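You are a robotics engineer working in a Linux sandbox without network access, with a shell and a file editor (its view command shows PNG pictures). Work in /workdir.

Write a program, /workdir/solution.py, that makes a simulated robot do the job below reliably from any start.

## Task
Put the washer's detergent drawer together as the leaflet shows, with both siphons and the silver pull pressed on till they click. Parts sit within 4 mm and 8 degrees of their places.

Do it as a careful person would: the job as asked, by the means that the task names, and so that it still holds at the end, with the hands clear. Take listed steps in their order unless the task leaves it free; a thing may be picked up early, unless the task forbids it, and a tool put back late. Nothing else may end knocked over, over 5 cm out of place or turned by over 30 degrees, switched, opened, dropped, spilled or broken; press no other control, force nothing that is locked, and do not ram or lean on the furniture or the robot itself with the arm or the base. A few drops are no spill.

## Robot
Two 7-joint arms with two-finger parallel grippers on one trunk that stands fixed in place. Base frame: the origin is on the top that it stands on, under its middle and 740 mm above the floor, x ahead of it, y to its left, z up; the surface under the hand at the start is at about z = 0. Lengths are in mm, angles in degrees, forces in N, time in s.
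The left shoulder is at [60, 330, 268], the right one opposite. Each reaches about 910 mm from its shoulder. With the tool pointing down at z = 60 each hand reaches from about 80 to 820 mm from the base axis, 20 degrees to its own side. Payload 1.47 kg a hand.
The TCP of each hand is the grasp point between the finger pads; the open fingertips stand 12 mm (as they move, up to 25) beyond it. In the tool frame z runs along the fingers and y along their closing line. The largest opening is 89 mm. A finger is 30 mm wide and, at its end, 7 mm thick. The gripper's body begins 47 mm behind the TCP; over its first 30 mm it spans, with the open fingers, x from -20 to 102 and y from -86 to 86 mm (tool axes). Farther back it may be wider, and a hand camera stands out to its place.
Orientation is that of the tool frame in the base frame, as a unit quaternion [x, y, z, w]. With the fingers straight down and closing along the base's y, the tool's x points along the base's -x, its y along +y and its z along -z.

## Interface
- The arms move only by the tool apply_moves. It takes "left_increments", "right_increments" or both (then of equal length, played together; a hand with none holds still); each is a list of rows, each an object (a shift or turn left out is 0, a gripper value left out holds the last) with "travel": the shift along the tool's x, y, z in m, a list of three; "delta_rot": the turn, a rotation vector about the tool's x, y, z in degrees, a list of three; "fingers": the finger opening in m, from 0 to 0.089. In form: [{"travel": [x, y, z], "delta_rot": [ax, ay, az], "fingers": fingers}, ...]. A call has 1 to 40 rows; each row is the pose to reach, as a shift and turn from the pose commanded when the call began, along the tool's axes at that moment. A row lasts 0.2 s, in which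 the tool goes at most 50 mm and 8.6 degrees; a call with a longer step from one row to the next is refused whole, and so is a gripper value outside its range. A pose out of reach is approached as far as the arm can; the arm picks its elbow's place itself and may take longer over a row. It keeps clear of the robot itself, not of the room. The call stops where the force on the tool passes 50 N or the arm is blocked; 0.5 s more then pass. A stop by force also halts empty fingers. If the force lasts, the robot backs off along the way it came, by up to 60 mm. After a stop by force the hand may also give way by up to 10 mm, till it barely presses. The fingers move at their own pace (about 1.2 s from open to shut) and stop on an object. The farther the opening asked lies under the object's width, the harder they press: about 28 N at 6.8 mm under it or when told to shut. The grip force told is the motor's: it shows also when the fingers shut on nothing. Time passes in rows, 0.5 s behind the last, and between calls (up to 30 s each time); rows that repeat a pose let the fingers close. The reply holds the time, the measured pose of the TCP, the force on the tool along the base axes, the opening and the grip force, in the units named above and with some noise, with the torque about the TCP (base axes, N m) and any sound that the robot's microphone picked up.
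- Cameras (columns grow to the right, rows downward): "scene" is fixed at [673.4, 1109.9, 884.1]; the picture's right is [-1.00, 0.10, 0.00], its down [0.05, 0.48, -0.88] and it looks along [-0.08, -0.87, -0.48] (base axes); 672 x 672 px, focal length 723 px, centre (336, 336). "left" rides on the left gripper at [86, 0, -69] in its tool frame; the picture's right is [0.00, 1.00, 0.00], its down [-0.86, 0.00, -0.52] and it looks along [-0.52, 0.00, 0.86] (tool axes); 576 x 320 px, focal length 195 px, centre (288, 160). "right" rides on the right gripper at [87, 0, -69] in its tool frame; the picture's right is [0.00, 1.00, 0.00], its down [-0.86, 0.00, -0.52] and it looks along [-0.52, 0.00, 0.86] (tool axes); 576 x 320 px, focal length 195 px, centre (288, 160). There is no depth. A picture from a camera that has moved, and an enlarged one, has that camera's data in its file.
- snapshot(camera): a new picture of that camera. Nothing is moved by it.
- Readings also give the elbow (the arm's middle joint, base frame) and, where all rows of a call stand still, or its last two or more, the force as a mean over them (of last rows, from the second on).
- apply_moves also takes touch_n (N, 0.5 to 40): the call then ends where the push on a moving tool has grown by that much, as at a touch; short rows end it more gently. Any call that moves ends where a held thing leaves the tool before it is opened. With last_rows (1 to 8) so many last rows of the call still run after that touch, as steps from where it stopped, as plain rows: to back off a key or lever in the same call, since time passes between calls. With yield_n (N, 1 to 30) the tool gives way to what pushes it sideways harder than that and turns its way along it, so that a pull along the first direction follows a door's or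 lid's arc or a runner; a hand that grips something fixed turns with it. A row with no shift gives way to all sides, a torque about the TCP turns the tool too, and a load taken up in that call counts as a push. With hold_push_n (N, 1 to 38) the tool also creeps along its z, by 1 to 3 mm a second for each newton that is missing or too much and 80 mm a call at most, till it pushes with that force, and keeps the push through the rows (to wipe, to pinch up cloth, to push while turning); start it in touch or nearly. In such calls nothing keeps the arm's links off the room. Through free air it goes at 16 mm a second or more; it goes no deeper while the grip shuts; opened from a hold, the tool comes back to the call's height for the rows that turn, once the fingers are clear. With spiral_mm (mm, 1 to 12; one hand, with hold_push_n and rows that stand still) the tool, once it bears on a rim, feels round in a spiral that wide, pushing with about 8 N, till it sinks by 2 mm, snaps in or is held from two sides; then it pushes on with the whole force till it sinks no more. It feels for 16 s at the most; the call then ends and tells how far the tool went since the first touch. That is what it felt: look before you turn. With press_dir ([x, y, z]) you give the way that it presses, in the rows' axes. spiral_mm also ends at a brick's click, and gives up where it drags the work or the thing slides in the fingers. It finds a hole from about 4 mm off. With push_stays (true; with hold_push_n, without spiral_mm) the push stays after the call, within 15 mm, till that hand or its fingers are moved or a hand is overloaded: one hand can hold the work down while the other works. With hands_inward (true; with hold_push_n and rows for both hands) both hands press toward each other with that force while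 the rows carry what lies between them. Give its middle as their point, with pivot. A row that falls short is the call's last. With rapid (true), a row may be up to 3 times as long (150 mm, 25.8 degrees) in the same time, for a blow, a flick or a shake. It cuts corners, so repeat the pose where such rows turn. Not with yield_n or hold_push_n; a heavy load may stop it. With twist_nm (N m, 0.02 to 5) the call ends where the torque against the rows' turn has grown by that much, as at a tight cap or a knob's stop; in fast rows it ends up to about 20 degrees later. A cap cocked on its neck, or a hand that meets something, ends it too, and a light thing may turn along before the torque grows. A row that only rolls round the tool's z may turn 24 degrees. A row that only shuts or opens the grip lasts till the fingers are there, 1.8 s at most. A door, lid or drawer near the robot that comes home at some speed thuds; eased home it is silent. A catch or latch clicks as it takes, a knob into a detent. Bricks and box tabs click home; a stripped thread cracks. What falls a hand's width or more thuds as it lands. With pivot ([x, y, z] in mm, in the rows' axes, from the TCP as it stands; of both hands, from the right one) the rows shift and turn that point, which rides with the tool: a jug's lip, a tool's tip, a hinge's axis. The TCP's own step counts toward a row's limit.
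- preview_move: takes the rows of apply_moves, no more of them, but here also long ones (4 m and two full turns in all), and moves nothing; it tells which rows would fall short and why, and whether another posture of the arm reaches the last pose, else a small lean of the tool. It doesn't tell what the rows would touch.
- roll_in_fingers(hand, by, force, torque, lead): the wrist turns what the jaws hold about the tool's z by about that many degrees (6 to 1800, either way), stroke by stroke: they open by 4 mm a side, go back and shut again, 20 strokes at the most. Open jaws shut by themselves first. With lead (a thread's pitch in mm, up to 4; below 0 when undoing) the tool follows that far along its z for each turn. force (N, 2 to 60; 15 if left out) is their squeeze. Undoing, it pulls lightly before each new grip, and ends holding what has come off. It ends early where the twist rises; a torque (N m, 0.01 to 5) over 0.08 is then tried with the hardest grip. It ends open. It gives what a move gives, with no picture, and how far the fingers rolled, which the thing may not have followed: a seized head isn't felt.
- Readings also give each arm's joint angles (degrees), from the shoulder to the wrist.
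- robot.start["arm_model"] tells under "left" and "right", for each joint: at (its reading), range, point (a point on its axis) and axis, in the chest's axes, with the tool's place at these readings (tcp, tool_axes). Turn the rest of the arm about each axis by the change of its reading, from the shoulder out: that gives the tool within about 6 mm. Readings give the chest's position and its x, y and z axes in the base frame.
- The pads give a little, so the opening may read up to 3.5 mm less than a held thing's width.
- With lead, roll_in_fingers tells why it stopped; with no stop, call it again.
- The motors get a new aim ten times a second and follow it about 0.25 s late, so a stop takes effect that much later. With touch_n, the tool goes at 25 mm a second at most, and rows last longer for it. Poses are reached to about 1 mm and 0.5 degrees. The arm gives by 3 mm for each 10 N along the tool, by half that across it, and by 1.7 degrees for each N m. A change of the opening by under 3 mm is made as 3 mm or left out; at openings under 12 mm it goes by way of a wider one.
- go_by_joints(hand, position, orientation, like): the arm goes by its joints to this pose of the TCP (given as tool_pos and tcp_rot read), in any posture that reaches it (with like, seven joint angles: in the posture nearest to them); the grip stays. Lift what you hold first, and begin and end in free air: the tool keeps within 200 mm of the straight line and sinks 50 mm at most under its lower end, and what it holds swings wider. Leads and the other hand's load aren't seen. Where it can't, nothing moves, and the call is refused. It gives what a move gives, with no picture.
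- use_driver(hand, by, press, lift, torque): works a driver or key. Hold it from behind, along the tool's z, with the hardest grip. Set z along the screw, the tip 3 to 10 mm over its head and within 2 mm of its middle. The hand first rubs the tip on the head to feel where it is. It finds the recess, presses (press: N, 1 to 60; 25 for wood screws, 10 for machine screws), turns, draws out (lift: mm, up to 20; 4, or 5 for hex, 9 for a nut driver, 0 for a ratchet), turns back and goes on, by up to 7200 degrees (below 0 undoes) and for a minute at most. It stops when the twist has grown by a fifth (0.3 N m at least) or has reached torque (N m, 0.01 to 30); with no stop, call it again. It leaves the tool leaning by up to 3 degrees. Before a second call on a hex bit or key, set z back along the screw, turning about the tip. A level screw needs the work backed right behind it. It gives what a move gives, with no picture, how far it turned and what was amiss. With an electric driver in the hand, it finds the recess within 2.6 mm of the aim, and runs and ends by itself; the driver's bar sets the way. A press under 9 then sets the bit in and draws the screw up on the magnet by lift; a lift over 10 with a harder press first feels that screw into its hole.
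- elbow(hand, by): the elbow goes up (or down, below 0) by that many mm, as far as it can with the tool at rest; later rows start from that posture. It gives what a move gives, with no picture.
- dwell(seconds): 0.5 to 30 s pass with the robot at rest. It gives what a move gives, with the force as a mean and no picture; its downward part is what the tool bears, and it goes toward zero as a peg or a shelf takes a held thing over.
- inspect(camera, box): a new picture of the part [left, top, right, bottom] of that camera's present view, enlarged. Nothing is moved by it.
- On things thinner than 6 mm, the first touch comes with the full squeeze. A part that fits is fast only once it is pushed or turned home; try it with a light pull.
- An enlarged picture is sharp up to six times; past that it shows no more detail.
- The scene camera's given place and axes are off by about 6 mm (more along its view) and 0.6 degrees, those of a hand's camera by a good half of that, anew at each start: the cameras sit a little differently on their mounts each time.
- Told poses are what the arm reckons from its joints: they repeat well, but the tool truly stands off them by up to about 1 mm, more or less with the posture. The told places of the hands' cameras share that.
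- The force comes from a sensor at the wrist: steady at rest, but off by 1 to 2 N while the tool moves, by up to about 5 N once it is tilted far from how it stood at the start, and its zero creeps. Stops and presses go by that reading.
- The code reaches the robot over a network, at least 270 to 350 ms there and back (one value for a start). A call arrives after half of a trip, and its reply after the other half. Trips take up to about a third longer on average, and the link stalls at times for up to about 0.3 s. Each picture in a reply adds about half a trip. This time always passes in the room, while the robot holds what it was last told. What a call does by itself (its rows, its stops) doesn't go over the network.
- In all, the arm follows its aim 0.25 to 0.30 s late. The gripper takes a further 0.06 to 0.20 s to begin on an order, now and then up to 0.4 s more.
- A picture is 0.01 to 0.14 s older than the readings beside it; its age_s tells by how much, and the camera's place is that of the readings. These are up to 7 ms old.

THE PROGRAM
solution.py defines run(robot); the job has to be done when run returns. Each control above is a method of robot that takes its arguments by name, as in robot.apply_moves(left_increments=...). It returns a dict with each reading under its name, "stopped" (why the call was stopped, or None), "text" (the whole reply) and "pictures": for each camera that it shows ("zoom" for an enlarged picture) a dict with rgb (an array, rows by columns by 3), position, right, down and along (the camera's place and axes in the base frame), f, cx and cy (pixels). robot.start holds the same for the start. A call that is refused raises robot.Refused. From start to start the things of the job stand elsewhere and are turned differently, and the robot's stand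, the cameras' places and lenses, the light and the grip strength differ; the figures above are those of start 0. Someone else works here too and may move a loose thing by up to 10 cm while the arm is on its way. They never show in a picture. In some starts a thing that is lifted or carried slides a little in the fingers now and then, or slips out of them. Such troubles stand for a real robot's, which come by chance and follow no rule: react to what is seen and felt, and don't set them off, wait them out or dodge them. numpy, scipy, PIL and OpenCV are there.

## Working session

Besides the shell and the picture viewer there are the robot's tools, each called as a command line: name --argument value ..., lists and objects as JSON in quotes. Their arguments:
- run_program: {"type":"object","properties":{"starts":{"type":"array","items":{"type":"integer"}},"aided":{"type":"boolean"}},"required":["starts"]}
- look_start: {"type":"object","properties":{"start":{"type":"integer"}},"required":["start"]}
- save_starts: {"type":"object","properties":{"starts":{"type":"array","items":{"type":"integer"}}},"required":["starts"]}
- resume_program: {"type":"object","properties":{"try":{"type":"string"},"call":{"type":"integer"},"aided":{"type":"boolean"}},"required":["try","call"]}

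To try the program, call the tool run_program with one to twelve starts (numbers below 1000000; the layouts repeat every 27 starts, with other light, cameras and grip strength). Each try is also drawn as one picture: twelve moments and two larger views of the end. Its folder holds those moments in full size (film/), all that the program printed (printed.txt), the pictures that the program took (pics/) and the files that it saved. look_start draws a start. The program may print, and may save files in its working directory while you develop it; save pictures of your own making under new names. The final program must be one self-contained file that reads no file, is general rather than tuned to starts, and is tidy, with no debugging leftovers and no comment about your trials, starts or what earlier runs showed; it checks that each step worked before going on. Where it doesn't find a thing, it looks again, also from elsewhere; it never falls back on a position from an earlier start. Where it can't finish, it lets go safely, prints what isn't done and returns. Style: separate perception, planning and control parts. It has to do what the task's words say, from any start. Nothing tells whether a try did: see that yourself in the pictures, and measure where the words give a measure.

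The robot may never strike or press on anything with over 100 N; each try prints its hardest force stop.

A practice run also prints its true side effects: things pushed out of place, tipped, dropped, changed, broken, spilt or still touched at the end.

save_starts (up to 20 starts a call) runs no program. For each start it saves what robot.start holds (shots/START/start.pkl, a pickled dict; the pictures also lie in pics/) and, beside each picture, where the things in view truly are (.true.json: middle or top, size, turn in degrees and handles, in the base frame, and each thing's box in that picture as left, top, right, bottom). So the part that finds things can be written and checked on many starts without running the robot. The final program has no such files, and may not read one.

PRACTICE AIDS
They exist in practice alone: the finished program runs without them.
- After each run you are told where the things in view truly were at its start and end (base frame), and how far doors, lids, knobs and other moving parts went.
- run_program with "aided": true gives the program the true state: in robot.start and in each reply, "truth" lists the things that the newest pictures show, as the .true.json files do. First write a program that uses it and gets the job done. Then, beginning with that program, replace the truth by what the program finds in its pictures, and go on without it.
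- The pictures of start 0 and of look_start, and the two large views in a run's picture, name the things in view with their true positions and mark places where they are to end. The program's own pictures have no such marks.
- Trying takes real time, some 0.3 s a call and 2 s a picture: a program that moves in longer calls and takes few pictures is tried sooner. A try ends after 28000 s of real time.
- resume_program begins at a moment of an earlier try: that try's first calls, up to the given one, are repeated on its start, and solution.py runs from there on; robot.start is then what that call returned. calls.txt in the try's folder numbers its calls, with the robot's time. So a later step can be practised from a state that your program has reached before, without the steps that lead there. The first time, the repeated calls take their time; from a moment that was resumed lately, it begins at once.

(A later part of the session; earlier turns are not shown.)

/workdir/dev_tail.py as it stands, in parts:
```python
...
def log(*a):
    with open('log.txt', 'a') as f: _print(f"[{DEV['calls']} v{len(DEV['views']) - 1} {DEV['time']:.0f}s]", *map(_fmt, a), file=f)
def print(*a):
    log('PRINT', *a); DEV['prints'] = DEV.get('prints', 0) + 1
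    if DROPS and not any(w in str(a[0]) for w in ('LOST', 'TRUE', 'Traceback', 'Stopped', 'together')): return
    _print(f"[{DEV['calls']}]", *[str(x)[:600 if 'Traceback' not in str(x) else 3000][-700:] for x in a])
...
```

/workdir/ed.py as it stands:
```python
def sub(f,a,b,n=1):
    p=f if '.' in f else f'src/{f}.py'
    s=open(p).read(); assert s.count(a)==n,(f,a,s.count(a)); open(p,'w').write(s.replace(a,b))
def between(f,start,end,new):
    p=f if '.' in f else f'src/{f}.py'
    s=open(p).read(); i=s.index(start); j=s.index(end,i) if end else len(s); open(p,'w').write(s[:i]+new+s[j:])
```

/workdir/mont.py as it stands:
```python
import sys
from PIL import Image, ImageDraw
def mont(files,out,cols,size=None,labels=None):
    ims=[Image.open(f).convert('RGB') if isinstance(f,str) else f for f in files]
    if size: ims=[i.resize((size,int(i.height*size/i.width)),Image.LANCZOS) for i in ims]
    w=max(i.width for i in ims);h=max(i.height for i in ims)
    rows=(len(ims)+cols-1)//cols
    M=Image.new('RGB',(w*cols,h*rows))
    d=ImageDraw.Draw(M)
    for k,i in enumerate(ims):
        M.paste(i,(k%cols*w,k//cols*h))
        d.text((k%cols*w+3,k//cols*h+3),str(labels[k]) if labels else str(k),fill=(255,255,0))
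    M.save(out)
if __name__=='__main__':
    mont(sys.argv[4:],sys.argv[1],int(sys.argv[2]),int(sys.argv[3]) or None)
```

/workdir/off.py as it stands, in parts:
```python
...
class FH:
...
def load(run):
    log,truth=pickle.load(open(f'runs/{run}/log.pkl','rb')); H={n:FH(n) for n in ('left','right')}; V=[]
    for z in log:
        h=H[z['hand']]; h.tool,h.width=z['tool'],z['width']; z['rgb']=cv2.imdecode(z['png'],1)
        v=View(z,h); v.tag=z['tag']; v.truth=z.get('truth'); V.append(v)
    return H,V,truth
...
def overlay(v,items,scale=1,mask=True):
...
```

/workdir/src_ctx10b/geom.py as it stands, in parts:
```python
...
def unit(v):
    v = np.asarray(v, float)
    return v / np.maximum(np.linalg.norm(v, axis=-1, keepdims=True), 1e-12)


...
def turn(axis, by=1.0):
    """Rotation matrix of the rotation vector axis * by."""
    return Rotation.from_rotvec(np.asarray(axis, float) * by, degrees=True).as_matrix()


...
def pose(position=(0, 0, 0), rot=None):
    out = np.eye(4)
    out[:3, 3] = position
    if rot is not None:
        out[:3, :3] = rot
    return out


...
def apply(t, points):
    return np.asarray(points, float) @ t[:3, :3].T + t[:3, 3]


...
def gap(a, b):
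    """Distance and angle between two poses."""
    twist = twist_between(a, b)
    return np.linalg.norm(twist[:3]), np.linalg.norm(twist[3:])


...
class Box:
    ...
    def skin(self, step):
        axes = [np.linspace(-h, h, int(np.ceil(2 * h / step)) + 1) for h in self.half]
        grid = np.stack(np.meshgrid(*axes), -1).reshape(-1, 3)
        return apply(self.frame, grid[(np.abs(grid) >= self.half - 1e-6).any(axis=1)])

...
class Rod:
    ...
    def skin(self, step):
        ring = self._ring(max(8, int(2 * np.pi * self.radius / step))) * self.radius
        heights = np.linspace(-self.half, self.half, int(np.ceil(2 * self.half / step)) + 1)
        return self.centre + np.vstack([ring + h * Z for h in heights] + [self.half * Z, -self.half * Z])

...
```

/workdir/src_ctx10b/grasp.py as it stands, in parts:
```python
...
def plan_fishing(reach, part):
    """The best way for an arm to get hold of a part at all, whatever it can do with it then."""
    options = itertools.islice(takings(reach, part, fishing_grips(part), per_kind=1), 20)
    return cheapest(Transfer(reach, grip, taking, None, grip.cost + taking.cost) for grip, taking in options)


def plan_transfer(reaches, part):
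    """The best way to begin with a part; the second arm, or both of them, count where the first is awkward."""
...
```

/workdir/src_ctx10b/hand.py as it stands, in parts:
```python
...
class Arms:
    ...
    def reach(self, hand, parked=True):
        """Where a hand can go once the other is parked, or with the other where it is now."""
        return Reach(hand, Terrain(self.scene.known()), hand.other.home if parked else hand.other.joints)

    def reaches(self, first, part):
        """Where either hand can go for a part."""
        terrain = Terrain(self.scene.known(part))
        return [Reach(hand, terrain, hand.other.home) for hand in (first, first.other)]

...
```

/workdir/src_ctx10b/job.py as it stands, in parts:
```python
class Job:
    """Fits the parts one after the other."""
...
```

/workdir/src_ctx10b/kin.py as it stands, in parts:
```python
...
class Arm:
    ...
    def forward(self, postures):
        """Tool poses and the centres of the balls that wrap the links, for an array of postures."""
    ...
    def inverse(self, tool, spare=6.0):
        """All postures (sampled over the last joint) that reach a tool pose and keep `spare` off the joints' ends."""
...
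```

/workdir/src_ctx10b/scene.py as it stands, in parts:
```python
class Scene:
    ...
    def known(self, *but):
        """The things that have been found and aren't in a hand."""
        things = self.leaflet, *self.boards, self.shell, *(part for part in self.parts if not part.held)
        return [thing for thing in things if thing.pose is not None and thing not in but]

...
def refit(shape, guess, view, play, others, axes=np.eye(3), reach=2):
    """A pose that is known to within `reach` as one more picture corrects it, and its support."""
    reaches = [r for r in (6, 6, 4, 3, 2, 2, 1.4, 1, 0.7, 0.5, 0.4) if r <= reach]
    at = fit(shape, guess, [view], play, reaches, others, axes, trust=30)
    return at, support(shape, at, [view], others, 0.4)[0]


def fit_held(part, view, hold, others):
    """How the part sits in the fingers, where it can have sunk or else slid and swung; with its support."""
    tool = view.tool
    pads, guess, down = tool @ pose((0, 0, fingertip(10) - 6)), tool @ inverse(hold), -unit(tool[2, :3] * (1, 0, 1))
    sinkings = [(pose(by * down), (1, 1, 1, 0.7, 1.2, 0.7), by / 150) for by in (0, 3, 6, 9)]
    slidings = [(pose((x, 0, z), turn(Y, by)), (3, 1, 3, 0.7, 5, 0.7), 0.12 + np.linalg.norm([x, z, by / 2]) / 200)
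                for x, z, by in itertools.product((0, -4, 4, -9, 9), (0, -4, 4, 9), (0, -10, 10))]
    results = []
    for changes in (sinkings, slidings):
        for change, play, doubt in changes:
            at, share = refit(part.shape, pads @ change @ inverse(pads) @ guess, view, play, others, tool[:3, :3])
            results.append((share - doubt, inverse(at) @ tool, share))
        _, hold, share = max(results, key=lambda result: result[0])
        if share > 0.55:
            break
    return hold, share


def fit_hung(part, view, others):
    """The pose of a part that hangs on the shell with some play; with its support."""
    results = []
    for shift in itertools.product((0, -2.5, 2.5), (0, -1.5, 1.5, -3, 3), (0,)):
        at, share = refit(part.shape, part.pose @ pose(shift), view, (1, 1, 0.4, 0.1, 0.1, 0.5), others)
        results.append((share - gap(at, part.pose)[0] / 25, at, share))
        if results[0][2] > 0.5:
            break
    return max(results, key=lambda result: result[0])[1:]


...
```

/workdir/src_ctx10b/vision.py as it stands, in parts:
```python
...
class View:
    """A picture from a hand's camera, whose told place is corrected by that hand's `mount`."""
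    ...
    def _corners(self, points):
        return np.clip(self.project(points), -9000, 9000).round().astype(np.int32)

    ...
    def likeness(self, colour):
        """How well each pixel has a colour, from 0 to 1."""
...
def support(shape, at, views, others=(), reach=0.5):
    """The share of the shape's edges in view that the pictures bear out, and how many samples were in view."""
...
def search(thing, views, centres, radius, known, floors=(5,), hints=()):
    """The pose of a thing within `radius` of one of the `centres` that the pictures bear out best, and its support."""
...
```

View /workdir/pics/m.png

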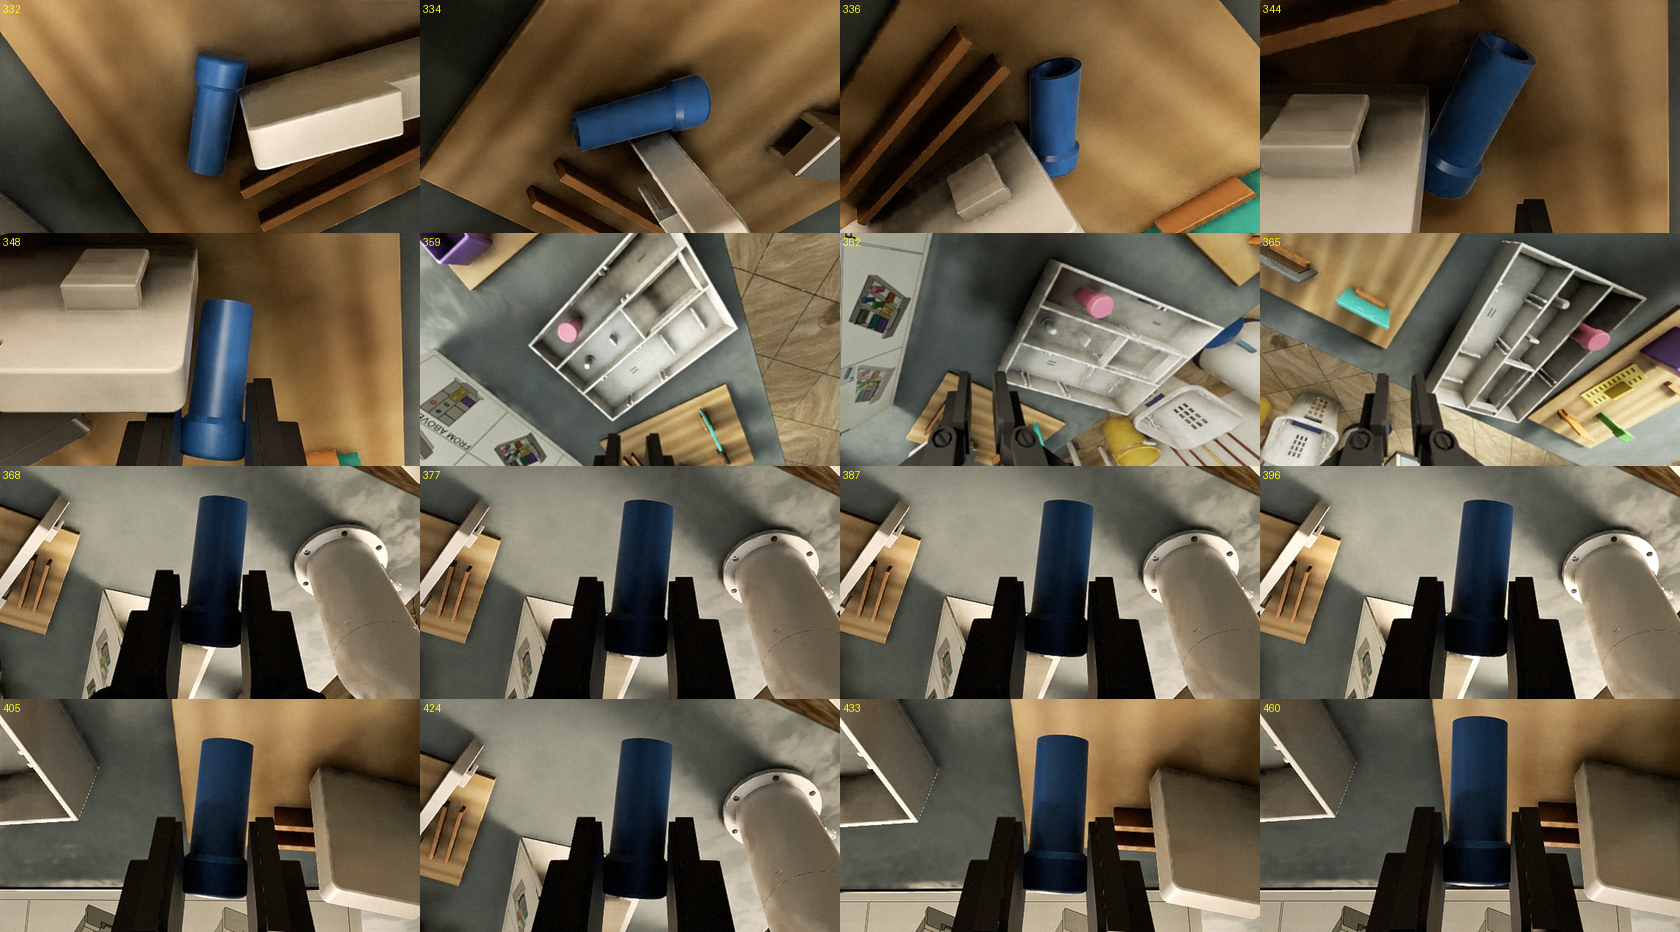

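```bash
cd /workdir && export OMP_NUM_THREADS=1 OPENBLAS_NUM_THREADS=1 && cat t47.py | head -40; cat > t59.py <<'EOF'
exec(open('off.py').read())
import json
st=pickle.load(open(sorted(glob.glob('runs/028_start1003/state_*.pkl'),key=lambda f:int(f.split('_')[-1][:-4]))[1],'rb'))
class R: start=st['start']
job=Job(R); sc=job.scene
for t in (sc.leaflet,*sc.boards,sc.shell,*sc.parts): t.pose,t.fitted=st['things'][t.name]
for h in job.arms.hands: h.mount,h.white,h.home,h.tool,h.joints,h.width=st['hands'][h.name]; h.joints=h.home; h.tool=h.arm.forward(h.home)[0]
L,Rr=job.arms.hands
lens=R.start['pictures']['right']; tool0=pose(R.start['right_tool_pos'],Rotation.from_quat(R.start['right_tcp_rot']).as_matrix())
def cam(p): return pose(p['position'],Rotation.from_matrix(np.array([p['right'],p['down'],p['along']]).T).as_matrix())
C=inverse(tool0)@cam(lens)
def view(i,width=14):
    f=glob.glob(f'runs/027_start1003/pics/{i:03d}_*.png')[0]; p=json.load(open(f[:-3]+'json')); p['rgb']=np.array(Image.open(f).convert('RGB'))
    h=FH('right'); h.mount,h.white=Rr.mount,Rr.white; h.tool=cam(p)@inverse(C); h.width=width
    return View(p,h)
part=sc.parts[1]; part.tried=[np.eye(4)]
V=[view(i) for i in (332,334,336)]
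at,sh=search(part,V,(500,-70,0),60,sc.known(part),(4,40)); part.pose=at; print(sh,part.middle,at[:3,2])
if __name__=='__main__':
    v=view(348,19); print('tool at held',v.tool)
    t0=time.time(); tr=plan_transfer(job.arms.reaches(Rr,part),part); print(time.time()-t0, tr.reach.hand.name,tr.cost,tr.leaving,tr.grip.pinch,tr.grip.plays,tr.grip.skew,tr.taking.tool)
    for i in (348,368,377,387,396,405,424,433,451,460,480,490,520,546,574,602,631,658,686): 
        v=view(i,19); print(i,v.tool[:3,3],v.tool[:3,2],v.tool[:3,0])
EOF
python t59.py
```

```text
"""planning regression over the layouts: t47.py srcdir half [idxs]"""
import sys
exec(open('t26.py').read().split("if __name__")[0].replace("open('off.py').read()","open('off.py').read().replace('src/',sys.argv[1]+'/')"))
runs={}
for r in sorted(glob.glob('runs/01[789]_start*')+glob.glob('runs/02[1-9]_start*')):
    if len(glob.glob(r+'/state_*'))>=1: runs[int(r.split('start')[1])%27]=r[5:]
for lay in sorted(runs)[int(sys.argv[2])::2]:
    out=[]
    for idx in map(int,sys.argv[3].split(',')) if len(sys.argv)>3 else range(10):
        run=runs[lay]; f=sorted(glob.glob(f'runs/{run}/state_*.pkl'),key=lambda s:int(s.split('_')[-1][:-4]))
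        sc,A=setup(run,idx); p=sc.parts[idx]
        # pose as closely examined
        if 'L' not in globals() or L[0]!=run: L=(run,[(z['call'],z['poses']) for z in pickle.load(open(f'runs/{run}/log.pkl','rb'))[0]],open(f'runs/{run}/log.txt').read())
        import re
        m=re.search(r'CHECKPOINT '+p.name+r'.*?v(\d+) \d+s\] (plan|DRAG)',L[2],re.S)
        if m: p.pose=L[1][int(m[1])][1].get(p.name,p.pose)
        t0=time.time(); tr=plan_transfer(A.reaches(A.nearest(p.middle),p),p)
        out.append((f"{tr.reach.hand.name[0]}{'' if tr.leaving else 'P'}{tr.cost:.0f}" if tr else 'NONE')+(f'({time.time()-t0:.0f}s)' if time.time()-t0>10 else ''))
    print(f'{lay:2}',*(f'{o:9}' for o in out),flush=True)
0.8100204150809419 [482.38 -75.04  18.01] [ 0.78 -0.63  0.04]
tool at held [[ -0.97   0.25   0.04 506.51]
 [  0.25   0.97  -0.01 -89.41]
 [ -0.04  -0.    -1.    81.76]
 [  0.     0.     0.     1.  ]]
47.92756748199463 right 7.511149347716135 None Pinch(spot=(0, 0, 42), axis=array([1., 0., 0.]), width=21.200000000000003, cost=0, depths=(3, 5, 7)) (8, 5, 3, 1.5) [[  0.91  -0.02   0.41 -17.07]
 [  0.02   1.     0.    -0.11]
 [ -0.41   0.     0.91   3.63]
 [  0.     0.     0.     1.  ]] [[  0.97  -0.26   0.04 506.2 ]
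 [ -0.26  -0.97  -0.01 -89.22]
 [  0.04  -0.    -1.    36.68]
 [  0.     0.     0.     1.  ]]
348 [506.51 -89.41  81.76] [ 0.04 -0.01 -1.  ] [-0.97  0.25 -0.04]
368 [ 320.88 -478.54  361.05] [ 0. -0. -1.] [ 0.42 -0.91  0.  ]
377 [ 320.88 -478.44  360.85] [ 0. -0. -1.] [ 0.42 -0.91  0.  ]
387 [ 320.97 -478.35  360.84] [ 0. -0. -1.] [ 0.42 -0.91  0.  ]
396 [ 320.79 -478.74  360.75] [ 0. -0. -1.] [ 0.42 -0.91  0.  ]
405 [535.66 -44.59 116.18] [-0.25  0.08 -0.97] [ 0.97  0.01 -0.25]
424 [ 320.8  -478.94  360.55] [-0. -0. -1.] [ 0.42 -0.91 -0.  ]
433 [535.89 -44.49 116.39] [-0.24  0.07 -0.97] [ 0.97  0.01 -0.24]
451 [ 320.86 -478.41  360.08] [ 0. -0. -1.] [ 0.42 -0.91  0.  ]
460 [542.61 -45.37 119.61] [-0.23  0.08 -0.97] [ 0.97  0.01 -0.23]
480 [ 321.31 -478.35  360.38] [ 0.  0. -1.] [ 0.43 -0.9  -0.  ]
490 [543.4  -45.95 118.9 ] [-0.23  0.08 -0.97] [ 0.97  0.01 -0.23]
520 [543.18 -45.88 125.04] [-0.23  0.07 -0.97] [ 0.97  0.01 -0.23]
546 [544.59 -46.33 128.3 ] [-0.24  0.08 -0.97] [ 0.97 -0.   -0.24]
574 [545.77 -46.41 130.87] [-0.05  0.08 -1.  ] [ 1.   -0.03 -0.05]
602 [545.55 -46.31 131.2 ] [-0.05  0.08 -1.  ] [ 1.   -0.02 -0.05]
631 [ 519.25 -116.86  146.25] [ 0.    0.09 -1.  ] [ 0.85 -0.53 -0.04]
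658 [ 519.75 -116.63  146.67] [ 0.    0.09 -1.  ] [ 0.85 -0.52 -0.04]
686 [ 519.55 -116.64  146.23] [ 0.    0.08 -1.  ] [ 0.85 -0.52 -0.04]
```

```bash
cd /workdir && export OMP_NUM_THREADS=1 OPENBLAS_NUM_THREADS=1 && cat > t60.py <<'EOF'
exec(open('t59.py').read().split("if __name__")[0])
if not os.path.exists('sets/t60.pkl'):
    tr=plan_fishing(job.arms.reaches(Rr,part)[0],part); pickle.dump(tr.grip.hold,open('sets/t60.pkl','wb'))
hold=pickle.load(open('sets/t60.pkl','rb')); h0=hold.copy(); part.held=True
ims=[]
for i in (348,368,377,387,396,405,424,433,451,460,480,490,520,546,574,602,631):
    v=view(i,19); s0=support(part.shape,v.tool@inverse(hold),[v],sc.known(),0.4)[0]
    h,share=fit_held(part,v,hold,sc.known()); d,by=gap(h,hold)
    if share>0.3 and (d>2 or by>4): hold=h
    a=inverse(h); print(i,f'{s0:.2f} -> {share:.2f}','cap',apply(a,(0,0,42)),'axis',a[:3,2],f'{d:.1f} {by:.1f}')
    ims.append(overlay(v,[(part.shape,v.tool@a)],mask=False))
a=inverse(h0); print('plan','cap',apply(a,(0,0,42)),'axis',a[:3,2])
mont(ims[:12],'pics/m.png',4,420)
EOF
python t60.py
```

```text
0.8100204150809419 [482.38 -75.04  18.01] [ 0.78 -0.63  0.04]
348 0.42 -> 0.42 cap [-10.92   0.11  17.72] axis [1. 0. 0.] 0.2 0.1
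368 0.20 -> 0.30 cap [-10.6    0.56  18.33] axis [1.   0.   0.01] 1.1 0.5
377 0.23 -> 0.27 cap [-10.71  -0.56  20.99] axis [ 1. -0.  0.] 3.5 0.3
387 0.21 -> 0.23 cap [-10.89   0.16  17.64] axis [ 1. -0. -0.] 0.2 0.0
396 0.23 -> 0.26 cap [-10.69  -0.34  21.  ] axis [ 1. -0.  0.] 3.5 0.3
405 0.29 -> 0.33 cap [-10.74   0.05  17.87] axis [ 1. -0.  0.] 0.4 0.1
424 0.23 -> 0.29 cap [-10.75   0.56  17.98] axis [1. 0. 0.] 0.8 0.2
433 0.26 -> 0.34 cap [-11.2    0.44  17.36] axis [ 1.  0. -0.] 0.6 0.1
451 0.29 -> 0.44 cap [-11.1    0.26  20.57] axis [1. 0. 0.] 3.0 0.1
460 0.23 -> 0.32 cap [-10.73   0.08  21.18] axis [1.   0.   0.01] 0.9 0.5
480 0.21 -> 0.31 cap [-10.97  -0.43  26.75] axis [1. 0. 0.] 6.2 0.2
490 0.33 -> 0.37 cap [-11.16  -0.57  26.56] axis [1. 0. 0.] 0.3 0.1
520 0.40 -> 0.45 cap [-11.08  -0.57  28.7 ] axis [ 1.  0. -0.] 1.9 0.4
546 0.46 -> 0.50 cap [-11.28  -0.44  26.44] axis [1. 0. 0.] 0.5 0.0
574 0.42 -> 0.45 cap [-11.06  -0.4   26.77] axis [1.   0.   0.01] 0.1 0.2
602 0.34 -> 0.44 cap [-10.49  -0.19  30.12] axis [1.   0.   0.01] 3.5 0.4
631 0.47 -> 0.49 cap [-10.5    0.15  30.29] axis [1.   0.   0.01] 0.4 0.2
plan cap [-11.    -0.    17.59] axis [1. 0. 0.]
```

View /workdir/pics/m.png

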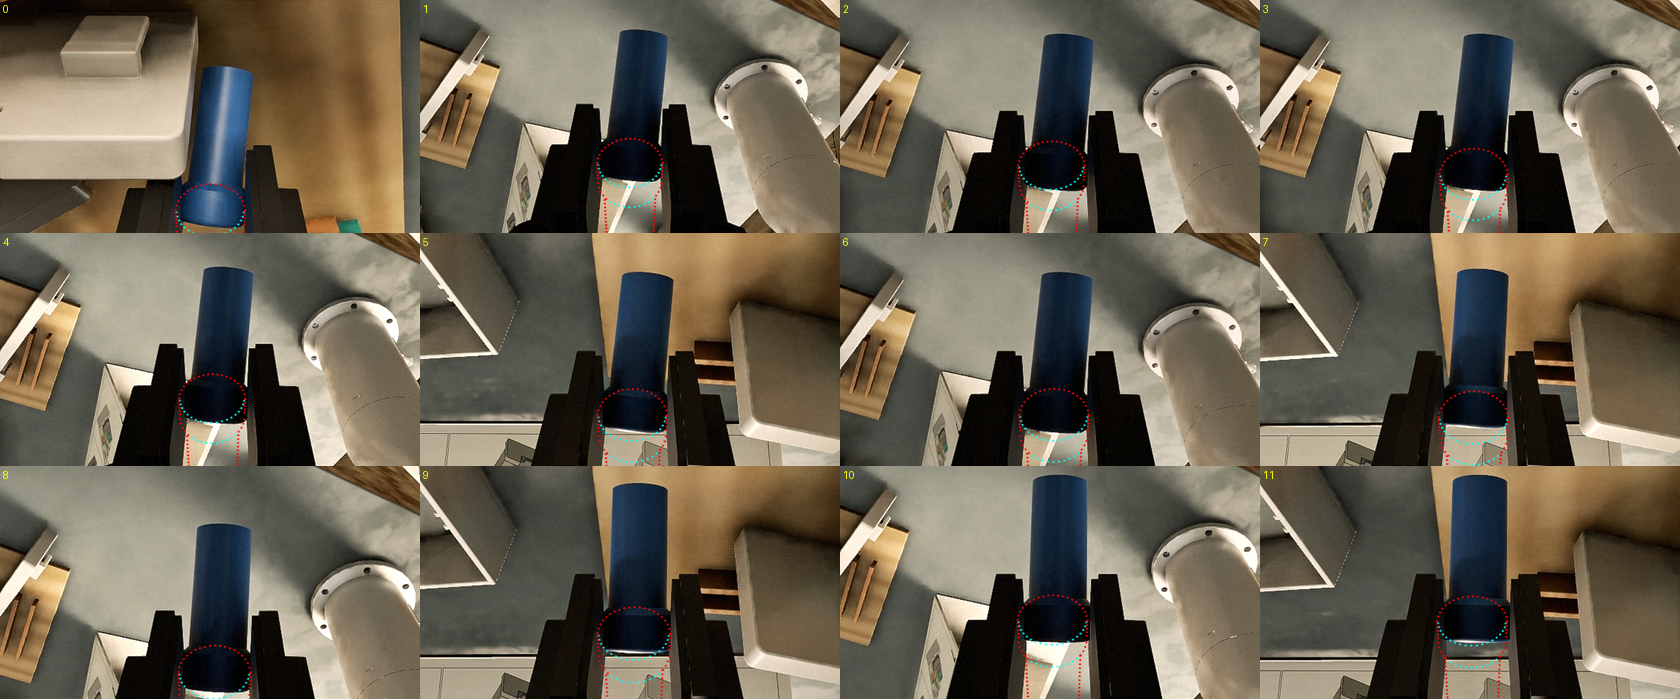

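```bash
cd /workdir && export OMP_NUM_THREADS=1 OPENBLAS_NUM_THREADS=1 && sed -i "s/hold=pickle.load(open('sets\/t60.pkl','rb'));/hold=pickle.load(open('sets\/t60.pkl','rb'))@pose(rot=turn(Z,180));/" t60.py && python t60.py
```

```text
0.8100204150809419 [482.38 -75.04  18.01] [ 0.78 -0.63  0.04]
348 0.24 -> 0.47 cap [ 5.58  0.67 11.31] axis [-0.98 -0.    0.2 ] 9.5 11.4
368 0.40 -> 0.40 cap [ 5.6   0.73 11.26] axis [-0.98  0.    0.2 ] 0.1 0.3
377 0.38 -> 0.39 cap [ 5.46  0.62 11.29] axis [-0.98  0.    0.2 ] 0.1 0.2
387 0.36 -> 0.40 cap [ 5.6   0.97 14.85] axis [-0.98  0.    0.2 ] 3.6 0.4
396 0.40 -> 0.39 cap [ 5.48  0.95 14.87] axis [-0.98  0.    0.2 ] 0.1 0.1
405 0.45 -> 0.53 cap [ 7.37  1.62 21.27] axis [-0.98  0.01  0.21] 6.7 0.7
424 0.33 -> 0.38 cap [ 7.61  1.61 24.1 ] axis [-0.98  0.01  0.21] 2.8 0.3
433 0.27 -> 0.52 cap [ 7.56  0.99 24.42] axis [-0.98  0.01  0.21] 0.7 0.3
451 0.24 -> 0.50 cap [-1.29  0.76 24.38] axis [-0.98  0.01  0.22] 9.3 0.9
460 0.40 -> 0.61 cap [ 0.36  0.67 32.29] axis [-0.98  0.02  0.22] 8.1 0.6
480 0.39 -> 0.42 cap [ 0.29  0.92 32.18] axis [-0.98  0.03  0.22] 0.2 0.5
490 0.53 -> 0.59 cap [ 0.14  0.56 31.64] axis [-0.97  0.02  0.22] 0.7 0.2
520 0.58 -> 0.59 cap [-0.18  0.9  32.43] axis [-0.98  0.02  0.22] 0.6 0.2
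546 0.45 -> 0.57 cap [ 0.71  0.91 35.14] axis [-0.98  0.02  0.22] 2.9 0.2
574 0.49 -> 0.58 cap [ 0.7   0.77 34.9 ] axis [-0.97  0.03  0.22] 0.3 0.3
602 0.45 -> 0.58 cap [ 0.44  0.7  34.76] axis [-0.97  0.03  0.22] 0.6 0.3
631 0.42 -> 0.44 cap [ 0.29  0.91 35.  ] axis [-0.98  0.03  0.22] 0.4 0.2
plan cap [11.    0.   17.59] axis [-1. -0.  0.]
```

View /workdir/pics/m.png

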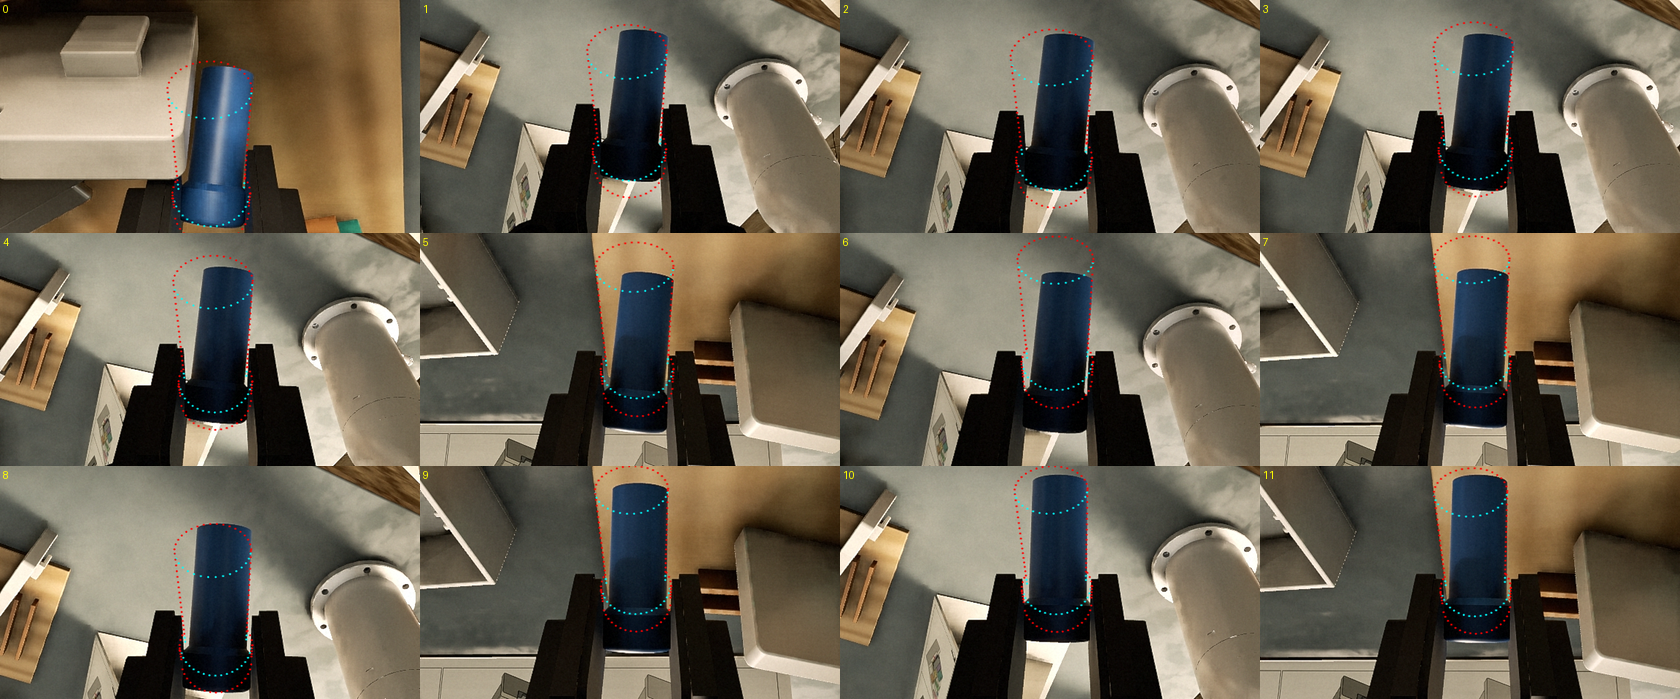

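```bash
cd /workdir && cat > t61.py <<'EOF'
import glob,re,numpy as np
rows=[]
for r in sorted(glob.glob('runs/01[89]_start*')+glob.glob('runs/02[1-9]_start*')):
    try: txt=open(r+'/log.txt').read()
    except: continue
    name=None
    for l in txt.splitlines():
        m=re.search(r'CHECKPOINT (.*?) real',l)
        if m: name=m[1]
        m=re.search(r'v(\d+) \d+s\] held ([\d.]+) ([\d.]+) \[(.*?)\] \|T d=\[(.*?)\] tilt (\d+)/(\d+) dyaw (\S+)',l)
        if m:
            d=np.linalg.norm(np.array(m[5].split(),float)); rows.append((r[5:],int(m[1]),name,float(m[2]),float(m[3]),d,int(m[6]),int(m[7]),float(m[8]),m[4]))
print(len(rows))
sh=np.array([r[3] for r in rows]); d=np.array([r[5] for r in rows]); dt=np.array([abs(r[6]-r[7]) for r in rows])
for lo,hi in ((0,.3),(.3,.4),(.4,.5),(.5,.55),(.55,.6),(.6,.7),(.7,1)):
    k=(sh>=lo)&(sh<hi); print(lo,hi,k.sum(),'bad',((d>4)|(dt>4))[k].sum())
for r in rows:
    if r[3]<0.45 or r[5]>4.5 or abs(r[6]-r[7])>4: print(*r[:5],f'{r[5]:.1f}',*r[6:9],' '.join(r[9].split()))
EOF
python t61.py
```

```text
2227
0 0.3 0 bad 0
0.3 0.4 0 bad 0
0.4 0.5 2 bad 2
0.5 0.55 2 bad 0
0.55 0.6 27 bad 8
0.6 0.7 314 bad 36
0.7 1 1882 bad 58
018_start13 125 dark sieve 0.77 3.8 7.5 0 1 -0.4 0.49 0.68 0.41 -0.01 0.07 0.23
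018_start13 127 dark sieve 0.78 3.8 7.8 0 1 -0.5 0.35 1.23 0.09 -0.28 0.24 0.29
018_start6 173 silver pull 0.55 22.4 1.5 95 90 -0.3 -0.36 -0.17 0.03 -0.12 0.16 -0.16
018_start6 174 silver pull 0.6 22.4 1.9 90 85 -1.1 -1.37 -0.38 2.49 -0.28 -0.1 0.58
018_start9 58 blue siphon 0.82 20.9 5.3 0 2 3.5 0.17 -0.31 -0.03 -0.04 -0.06 -0.04
018_start9 72 release catch 0.83 25.9 8.0 0 0 0.0 -3.74 0.15 3.66 0.21 -0.11 0.47
019_start10 348 silver pull 0.63 80.0 6.3 1 0 -0.3 -2.7 -0.59 5.24 0.43 -0.18 -0.77
019_start24 194 gel cup 0.62 61.1 1.1 102 79 -1.2 -0.3 0.1 0.18 -0.19 0.07 0.15
019_start24 203 gel cup 0.69 61.5 1.2 0 180 -0.6 0.05 -0.63 1.93 -0.01 -0.06 -0.2
019_start24 205 gel cup 0.67 61.1 1.4 0 180 -0.4 -0. -0.63 -0.1 -0.04 -0.13 -0.08
019_start4 179 orange flap 0.83 4.0 43.4 1 0 -0.1 -0.02 -0.53 0.31 0.06 -0.48 -0.19
019_start4 180 orange flap 0.83 4.0 167.7 1 0 11.4 0.29 0.5 0.09 -0.19 0.53 -0.21
019_start7 325 slotted cover 0.75 6.1 5.2 2 11 0.2 0.32 -0.3 -6.1 0.17 1.89 0.35
019_start7 327 slotted cover 0.58 6.1 2.2 0 15 -0.4 1.67 0.02 3.46 0.23 -0.15 -0.04
019_start7 347 slotted cover 0.57 6.1 2.0 0 12 -0.3 1.22 -0.19 0.07 0.22 -0.2 0.23
019_start7 392 front panel 0.65 14.1 8.7 13 13 -179.7 -0.13 -0.55 -0.06 -0.08 0.19 -0.42
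019_start7 393 front panel 0.73 14.1 6.9 0 1 179.6 0.36 0.48 -0.16 0.03 0.34 0.12
019_start7 395 front panel 0.7 14.1 7.6 1 0 180.0 0.42 0.64 -0.2 0.07 0.1 0.15
019_start7 397 front panel 0.65 14.1 6.9 1 1 -179.9 0.58 0.76 -0.08 0.08 -0.04 0.03
021_start11 148 front panel 0.8 14.0 4.7 1 1 0.6 0.82 0.39 -0.73 -0.72 0.68 -0.18
021_start11 152 front panel 0.78 14.0 4.5 0 1 -0.1 1.1 0.06 -1.04 -0.69 0.83 0.05
021_start14 167 gel cup 0.71 49.9 4.8 0 1 -0.5 -0.2 -0.37 -0.44 0.03 0.68 -0.16
021_start14 180 front panel 0.64 13.9 4.5 1 1 0.4 -0.23 -0.34 -0.27 -0.07 0.37 -0.37
021_start14 225 silver pull 0.74 31.9 5.1 7 7 0.1 0.16 -0.3 0.05 -0.25 -0.07 0.04
021_start14 233 silver pull 0.63 31.9 5.2 30 30 -0.3 -0.7 0.68 0.15 -0.11 -0.04 0.17
021_start14 241 silver pull 0.63 31.9 4.8 30 30 -0.3 -0.79 0.12 0.28 -0.14 -0.12 0.21
021_start14 242 silver pull 0.78 31.9 4.6 1 2 -0.4 -0.01 -0.66 0.04 -0.28 -0.01 0.11
021_start14 244 silver pull 0.71 31.9 4.8 1 2 0.0 0.04 -0.38 0.07 -0.21 -0.09 0.06
021_start36 166 front panel 0.65 14.1 4.6 0 0 -0.4 -0.3 -0.47 3.47 -0.1 -0.45 0.2
022_start18 176 front panel 0.69 14.0 6.8 2 1 -0.4 -0.16 -0.89 0.81 -0.39 -1.34 0.63
022_start18 178 front panel 0.68 14.0 6.5 0 1 -0.4 -0.04 -0.53 0.78 -0.42 -1.08 0.55
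022_start18 180 front panel 0.65 14.0 6.2 0 1 -1.0 -0.32 -0.51 0.68 -0.3 -1.24 0.56
022_start18 182 front panel 0.66 14.0 6.2 0 1 -0.5 -0.26 -0.63 0.79 -0.3 -1.4 0.65
022_start21 83 orange flap 0.81 3.9 4.7 1 1 0.4 -0.05 0.7 0.04 0.04 0.32 -0.07
022_start47 95 blue siphon 0.67 16.3 5.1 46 51 -1.9 -3.55 -0.25 4.43 0.01 -1.06 0.07
022_start47 101 blue siphon 0.72 16.3 4.6 99 105 4.8 0.37 0.94 -0.11 -0. -0.54 0.05
022_start47 102 blue siphon 0.65 16.3 4.4 88 94 -2.6 0.7 0.32 -0.32 0.01 -0.61 0.11
022_start47 232 silver pull 0.79 31.8 7.8 7 9 0.1 -2.99 0.11 4.77 0. 0.41 -0.04
022_start47 233 silver pull 0.75 31.8 7.0 1 2 0.3 0.36 -0.47 -0.18 0.1 0.62 -0.22
022_start47 235 silver pull 0.74 31.8 6.0 1 2 -0.1 0.52 -0.59 -0.13 0.08 0.52 -0.2
022_start51 161 silver pull 0.79 22.1 5.3 45 46 -0.4 -1.4 0.48 5.53 -0.06 0.94 0.33
022_start51 174 silver pull 0.68 22.1 5.5 48 49 -0.9 0.26 -0.28 -0.38 -0.26 0.27 -0.24
022_start51 187 silver pull 0.71 22.1 5.1 48 50 -0.9 0.38 0.02 -0.28 -0.11 -0.69 0.26
024_start28 98 dark sieve 0.75 4.1 7.5 1 1 -0.7 -0.03 0.27 5.91 0.3 -0.04 0.4
024_start28 137 front panel 0.68 13.9 6.9 4 1 0.3 -0.49 0.83 -6.93 0.26 -3.47 0.16
024_start28 139 front panel 0.76 13.9 7.4 0 3 0.4 -0.03 -0.19 -0.01 -0.08 -0.09 -0.06
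024_start47 52 pink siphon 0.59 24.4 4.7 1 2 2.4 -5.57 -0.26 2.03 0.04 0.42 0.11
024_start47 157 dark sieve 0.7 4.1 4.6 0 1 0.3 0.05 -0.29 -0.09 -0.15 -0.06 0.03
024_start47 168 slotted cover 0.62 5.9 1.7 1 6 0.3 -2.36 -0.53 8.78 0.03 -0.6 -0.2
024_start47 170 slotted cover 0.72 5.9 2.6 0 6 0.0 -0.12 0.04 -0.26 0.08 -0.38 -0.16
024_start52 155 silver pull 0.68 31.9 4.8 2 0 -0.3 -0.01 0.55 4.74 -0.02 0.13 0.28
024_start54 144 dark sieve 0.74 4.0 5.9 0 0 1.0 0.17 -0.79 0.03 0.21 -0.37 -0.42
024_start74 160 silver pull 0.76 32.0 4.8 1 0 0.2 -2.25 -1.22 1.82 -0.01 -0.03 -0.05
025_start110 73 orange flap 0.78 4.0 4.6 0 0 0.8 0.32 0.79 3.34 0.09 0.08 -0.85
025_start110 75 orange flap 0.74 4.0 5.2 0 0 1.1 0.1 -0.3 0.34 -0.07 0.06 -0.31
025_start40 133 dark sieve 0.71 4.0 4.5 1 1 -0.1 -0.36 -0.19 -0.06 -0.12 -0.26 0.21
026_start27 129 teal flap 0.68 4.0 5.2 1 1 -0.6 0.34 0.58 0.28 0.59 -0.37 0.1
026_start27 311 front panel 0.49 44.8 6.2 91 90 179.6 0.34 0.16 0.59 0.34 -0.21 -0.2
026_start27 312 front panel 0.48 44.8 5.1 1 3 -179.8 -1.19 0.15 3.05 0.82 1.11 -0.68
026_start27 314 front panel 0.55 44.8 5.1 0 2 -179.8 0.42 -0.14 0.33 0.25 0.45 0.
026_start27 316 front panel 0.56 44.8 6.3 0 2 -180.0 0.32 -0.18 0.34 0.27 0.21 0.06
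026_start29 353 front panel 0.89 58.5 6.3 84 83 179.6 0.26 1.22 0.73 -0.13 -0.38 1.14
026_start29 354 front panel 0.65 58.5 5.6 48 48 179.6 -0.5 0.94 0.35 -0.17 -0.21 1.23
026_start29 356 front panel 0.57 13.9 7.5 49 48 179.4 0.29 0.38 -0.27 0.14 0.04 -0.05
026_start29 357 front panel 0.62 13.9 8.0 1 1 179.5 0.8 -0.13 -0.5 0.64 0.92 0.17
026_start29 359 front panel 0.67 13.9 8.0 0 1 -180.0 0.48 -0.24 -0.64 0.53 1.01 0.18
026_start29 361 front panel 0.65 13.9 7.8 0 0 -179.9 0.66 0.06 -0.44 0.51 0.81 -0.08
026_start36 73 blue siphon 0.58 16.6 5.2 46 46 -5.3 2.14 -0.58 2.22 0. -0. -0.04
026_start36 237 gel cup 0.71 49.9 2.3 0 5 0.7 -1.1 -0.86 2.46 -0.11 -0.1 -0.11
026_start36 246 gel cup 0.64 49.9 7.2 30 25 0.6 -2.47 0.93 5.74 0.24 0.51 0.05
026_start36 247 gel cup 0.65 49.9 6.9 1 4 0.5 -0.82 -0.15 -0.11 0.23 0.55 -0.2
026_start36 249 gel cup 0.6 49.9 6.5 0 4 -0.4 -0.85 -0.42 -0.21 -0.2 0.42 0.06
028_start1007 159 front panel 0.69 13.9 6.2 1 0 0.2 -0.17 0.35 0.82 -0. -1.35 -0.05
```

```bash
cd /workdir && export OMP_NUM_THREADS=1 OPENBLAS_NUM_THREADS=1 && python - <<'EOF'
exec(open('ed.py').read())
between('scene','def fit_held(','def fit_hung(','''def fit_held(part, view, hold, spot, others):
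    """How a part that is pinched at a spot sits in the fingers, and its support.

    Mostly it has just sunk a little. Where that doesn't fit it may have slid, and failing that, swung far round.
    """
    tool, guess = view.tool, view.tool @ inverse(hold)
    pads, down = pose(apply(guess, spot), tool[:3, :3]), -unit(tool[2, :3] * (1, 0, 1))
    sinkings = [(pose(by * down), (1, 1, 1, 0.7, 1.2, 0.7), by / 150) for by in (0, 3, 6, 9)]
    slidings = [(pose((x, 0, z), turn(Y, by)), (3, 1, 3, 0.7, 5, 0.7), 0.12 + np.linalg.norm([x, z, by / 2]) / 200)
                for x, z, by in itertools.product((0, -4, 4, -9, 9), (0, -4, 4, 9), (0, -10, 10))]
    swings = [(pose((x, 0, z), turn(Y, by)), (3, 1, 3, 3, 8, 3), 0.17 + np.linalg.norm([x, z, by / 10]) / 200)
              for x, z, by in itertools.product((0, -5, 5), (0, -5, 5), range(-96, 97, 12))]
    results = []
    for changes in (sinkings, slidings, swings):
        for change, play, doubt in changes:
            at, share = refit(part.shape, pads @ change @ inverse(pads) @ guess, view, play, others, tool[:3, :3])
            results.append((share - doubt, inverse(at) @ tool, share))
        _, hold, share = max(results, key=lambda result: result[0])
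        if share > 0.55:
            break
    return hold, share


''')
sub('t60.py','h,share=fit_held(part,v,hold,sc.known());','t0=time.time(); h,share=fit_held(part,v,hold,(0,0,42),sc.known()); t0=time.time()-t0;')
sub('t60.py',"f'{d:.1f} {by:.1f}'","f'{d:.1f} {by:.1f} {t0:.1f}s'")
EOF
python t60.py
```

```text
0.8100204150809419 [482.38 -75.04  18.01] [ 0.78 -0.63  0.04]
348 0.24 -> 0.54 cap [16.97 -0.13 18.73] axis [-0.32 -0.01  0.95] 23.7 71.3 3.1s
368 0.45 -> 0.47 cap [16.95  0.06 18.78] axis [-0.32 -0.01  0.95] 0.2 0.1 3.1s
377 0.47 -> 0.48 cap [16.89  0.25 18.93] axis [-0.32 -0.01  0.95] 0.4 0.2 3.1s
387 0.46 -> 0.47 cap [16.75  0.1  18.83] axis [-0.32 -0.01  0.95] 0.3 0.2 3.2s
396 0.49 -> 0.48 cap [16.78  0.08 18.72] axis [-0.32 -0.01  0.95] 0.3 0.1 3.2s
405 0.52 -> 0.53 cap [17.1  -0.09 18.95] axis [-0.32 -0.02  0.95] 0.3 0.2 3.0s
424 0.47 -> 0.48 cap [16.74  0.31 18.77] axis [-0.32 -0.01  0.95] 0.4 0.3 3.0s
433 0.52 -> 0.50 cap [16.92 -0.09 19.04] axis [-0.33 -0.02  0.94] 0.2 0.6 3.1s
451 0.47 -> 0.49 cap [16.56 -0.03 18.6 ] axis [-0.33 -0.02  0.94] 0.4 0.5 3.0s
460 0.50 -> 0.46 cap [16.83 -0.18 19.27] axis [-0.33 -0.02  0.94] 0.4 0.6 3.1s
480 0.46 -> 0.46 cap [16.89  0.09 18.98] axis [-0.32 -0.01  0.95] 0.3 0.3 3.0s
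490 0.47 -> 0.51 cap [16.72 -0.45 19.  ] axis [-0.33 -0.02  0.95] 0.3 0.4 3.2s
520 0.45 -> 0.47 cap [16.46  0.03 18.62] axis [-0.32 -0.01  0.95] 0.6 0.1 3.2s
546 0.47 -> 0.48 cap [16.54  0.08 18.64] axis [-0.32 -0.01  0.95] 0.4 0.4 3.1s
574 0.49 -> 0.53 cap [17.12 -0.56 18.87] axis [-0.32 -0.02  0.95] 0.4 0.5 3.3s
602 0.48 -> 0.48 cap [16.69 -0.27 18.45] axis [-0.31 -0.02  0.95] 0.5 0.5 3.0s
631 0.45 -> 0.44 cap [16.82 -0.27 18.52] axis [-0.31 -0.02  0.95] 0.3 0.4 3.0s
plan cap [11.    0.   17.59] axis [-1. -0.  0.]
```

View /workdir/pics/m.png

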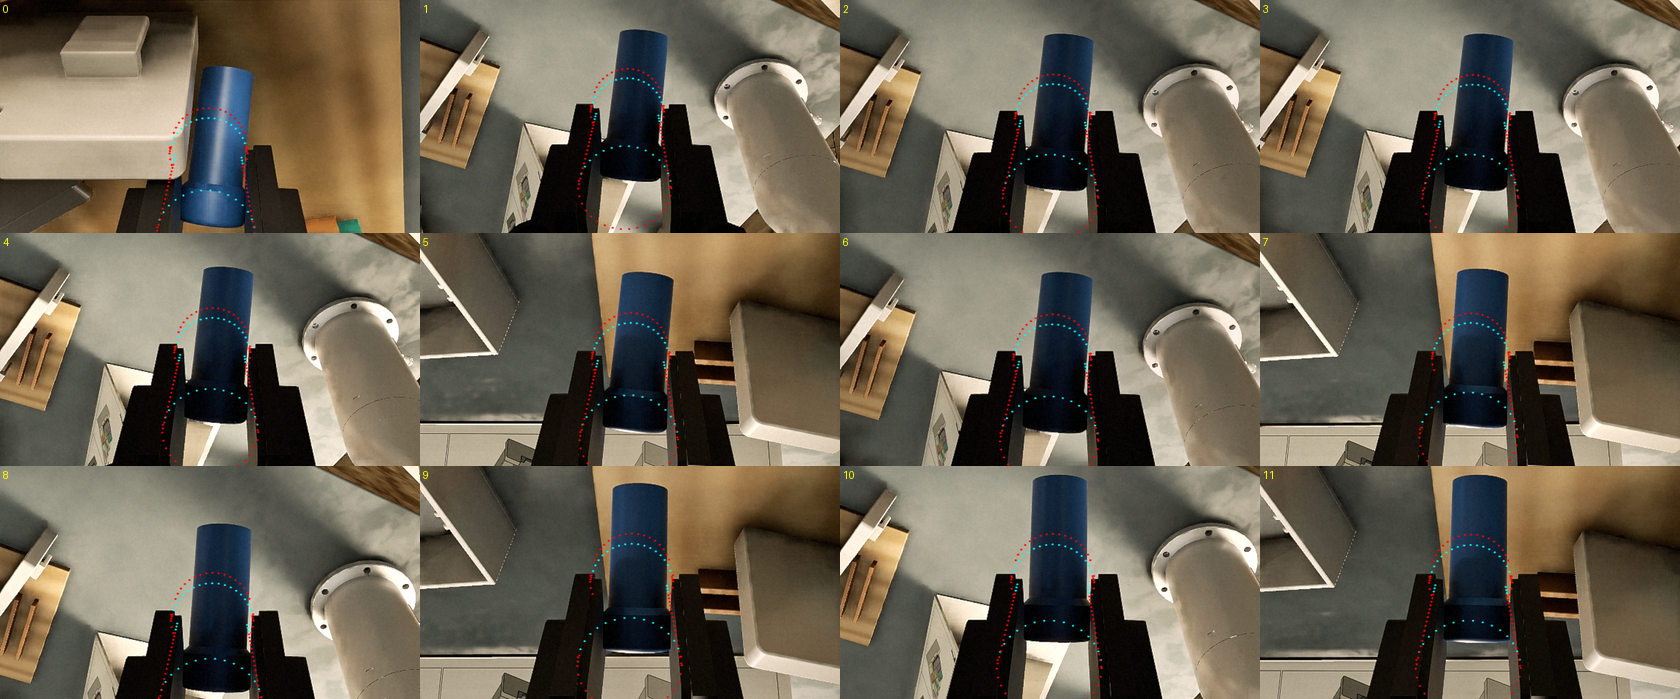

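```bash
cd /workdir && export OMP_NUM_THREADS=1 OPENBLAS_NUM_THREADS=1 && cat > t62.py <<'EOF'
exec(open('t59.py').read().split("if __name__")[0])
hold=pickle.load(open('sets/t60.pkl','rb'))@pose(rot=turn(Z,180)); part.held=True
ims=[]
for i in (348,405,460):
    v=view(i,19); blue=v.likeness('blue')>0.3; res=[]
    for x,z,by,yaw in itertools.product(range(-30,16,3),range(-6,20,3),range(-60,31,10),(-8,-4,0,4,8)):
        a=pose((11+x,0,17.6+z),turn(Z,yaw)@turn(Y,by))@pose((-11,0,-17.6))@inverse(hold)
        pts=apply(v.tool@a,part.shape.skin[::4]); m=np.zeros(blue.shape,np.uint8); cv2.fillConvexPoly(m,cv2.convexHull(v._corners(pts)),1); m=m>0
        res.append(((m&blue).sum()/(m|blue).sum(),x,z,by,yaw,a))
    res.sort(key=lambda r:-r[0]); out=[]
    for r in res[:12]:
        at,sh=refit(part.shape,v.tool@r[-1],v,(3,1,3,3,8,3),sc.known(),v.tool[:3,:3]); out.append((sh,inverse(v.tool)@at,r[:5]))
    sh,a,r=max(out,key=lambda o:o[0]); print(i,r,sh,'cap',apply(a,(0,0,42)),'axis',a[:3,2]); ims.append(overlay(v,[(part.shape,v.tool@a)],mask=True))
mont(ims,'pics/m.png',3,576)
EOF
python t62.py
```

```text
0.8100204150809419 [482.38 -75.04  18.01] [ 0.78 -0.63  0.04]
348 (np.float64(0.7944354544030903), -21, 6, -40, 8) 0.8055031903610499 cap [-6.68  1.03 21.43] axis [-0.72 -0.11 -0.69]
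405 (np.float64(0.8359447539461468), -21, 6, -40, 8) 0.8544051978985001 cap [-7.84  0.87 23.  ] axis [-0.73 -0.1  -0.67]
460 (np.float64(0.8280333436245755), -18, 9, -40, 4) 0.8644828108705307 cap [-7.14  0.92 25.57] axis [-0.75 -0.02 -0.66]
```

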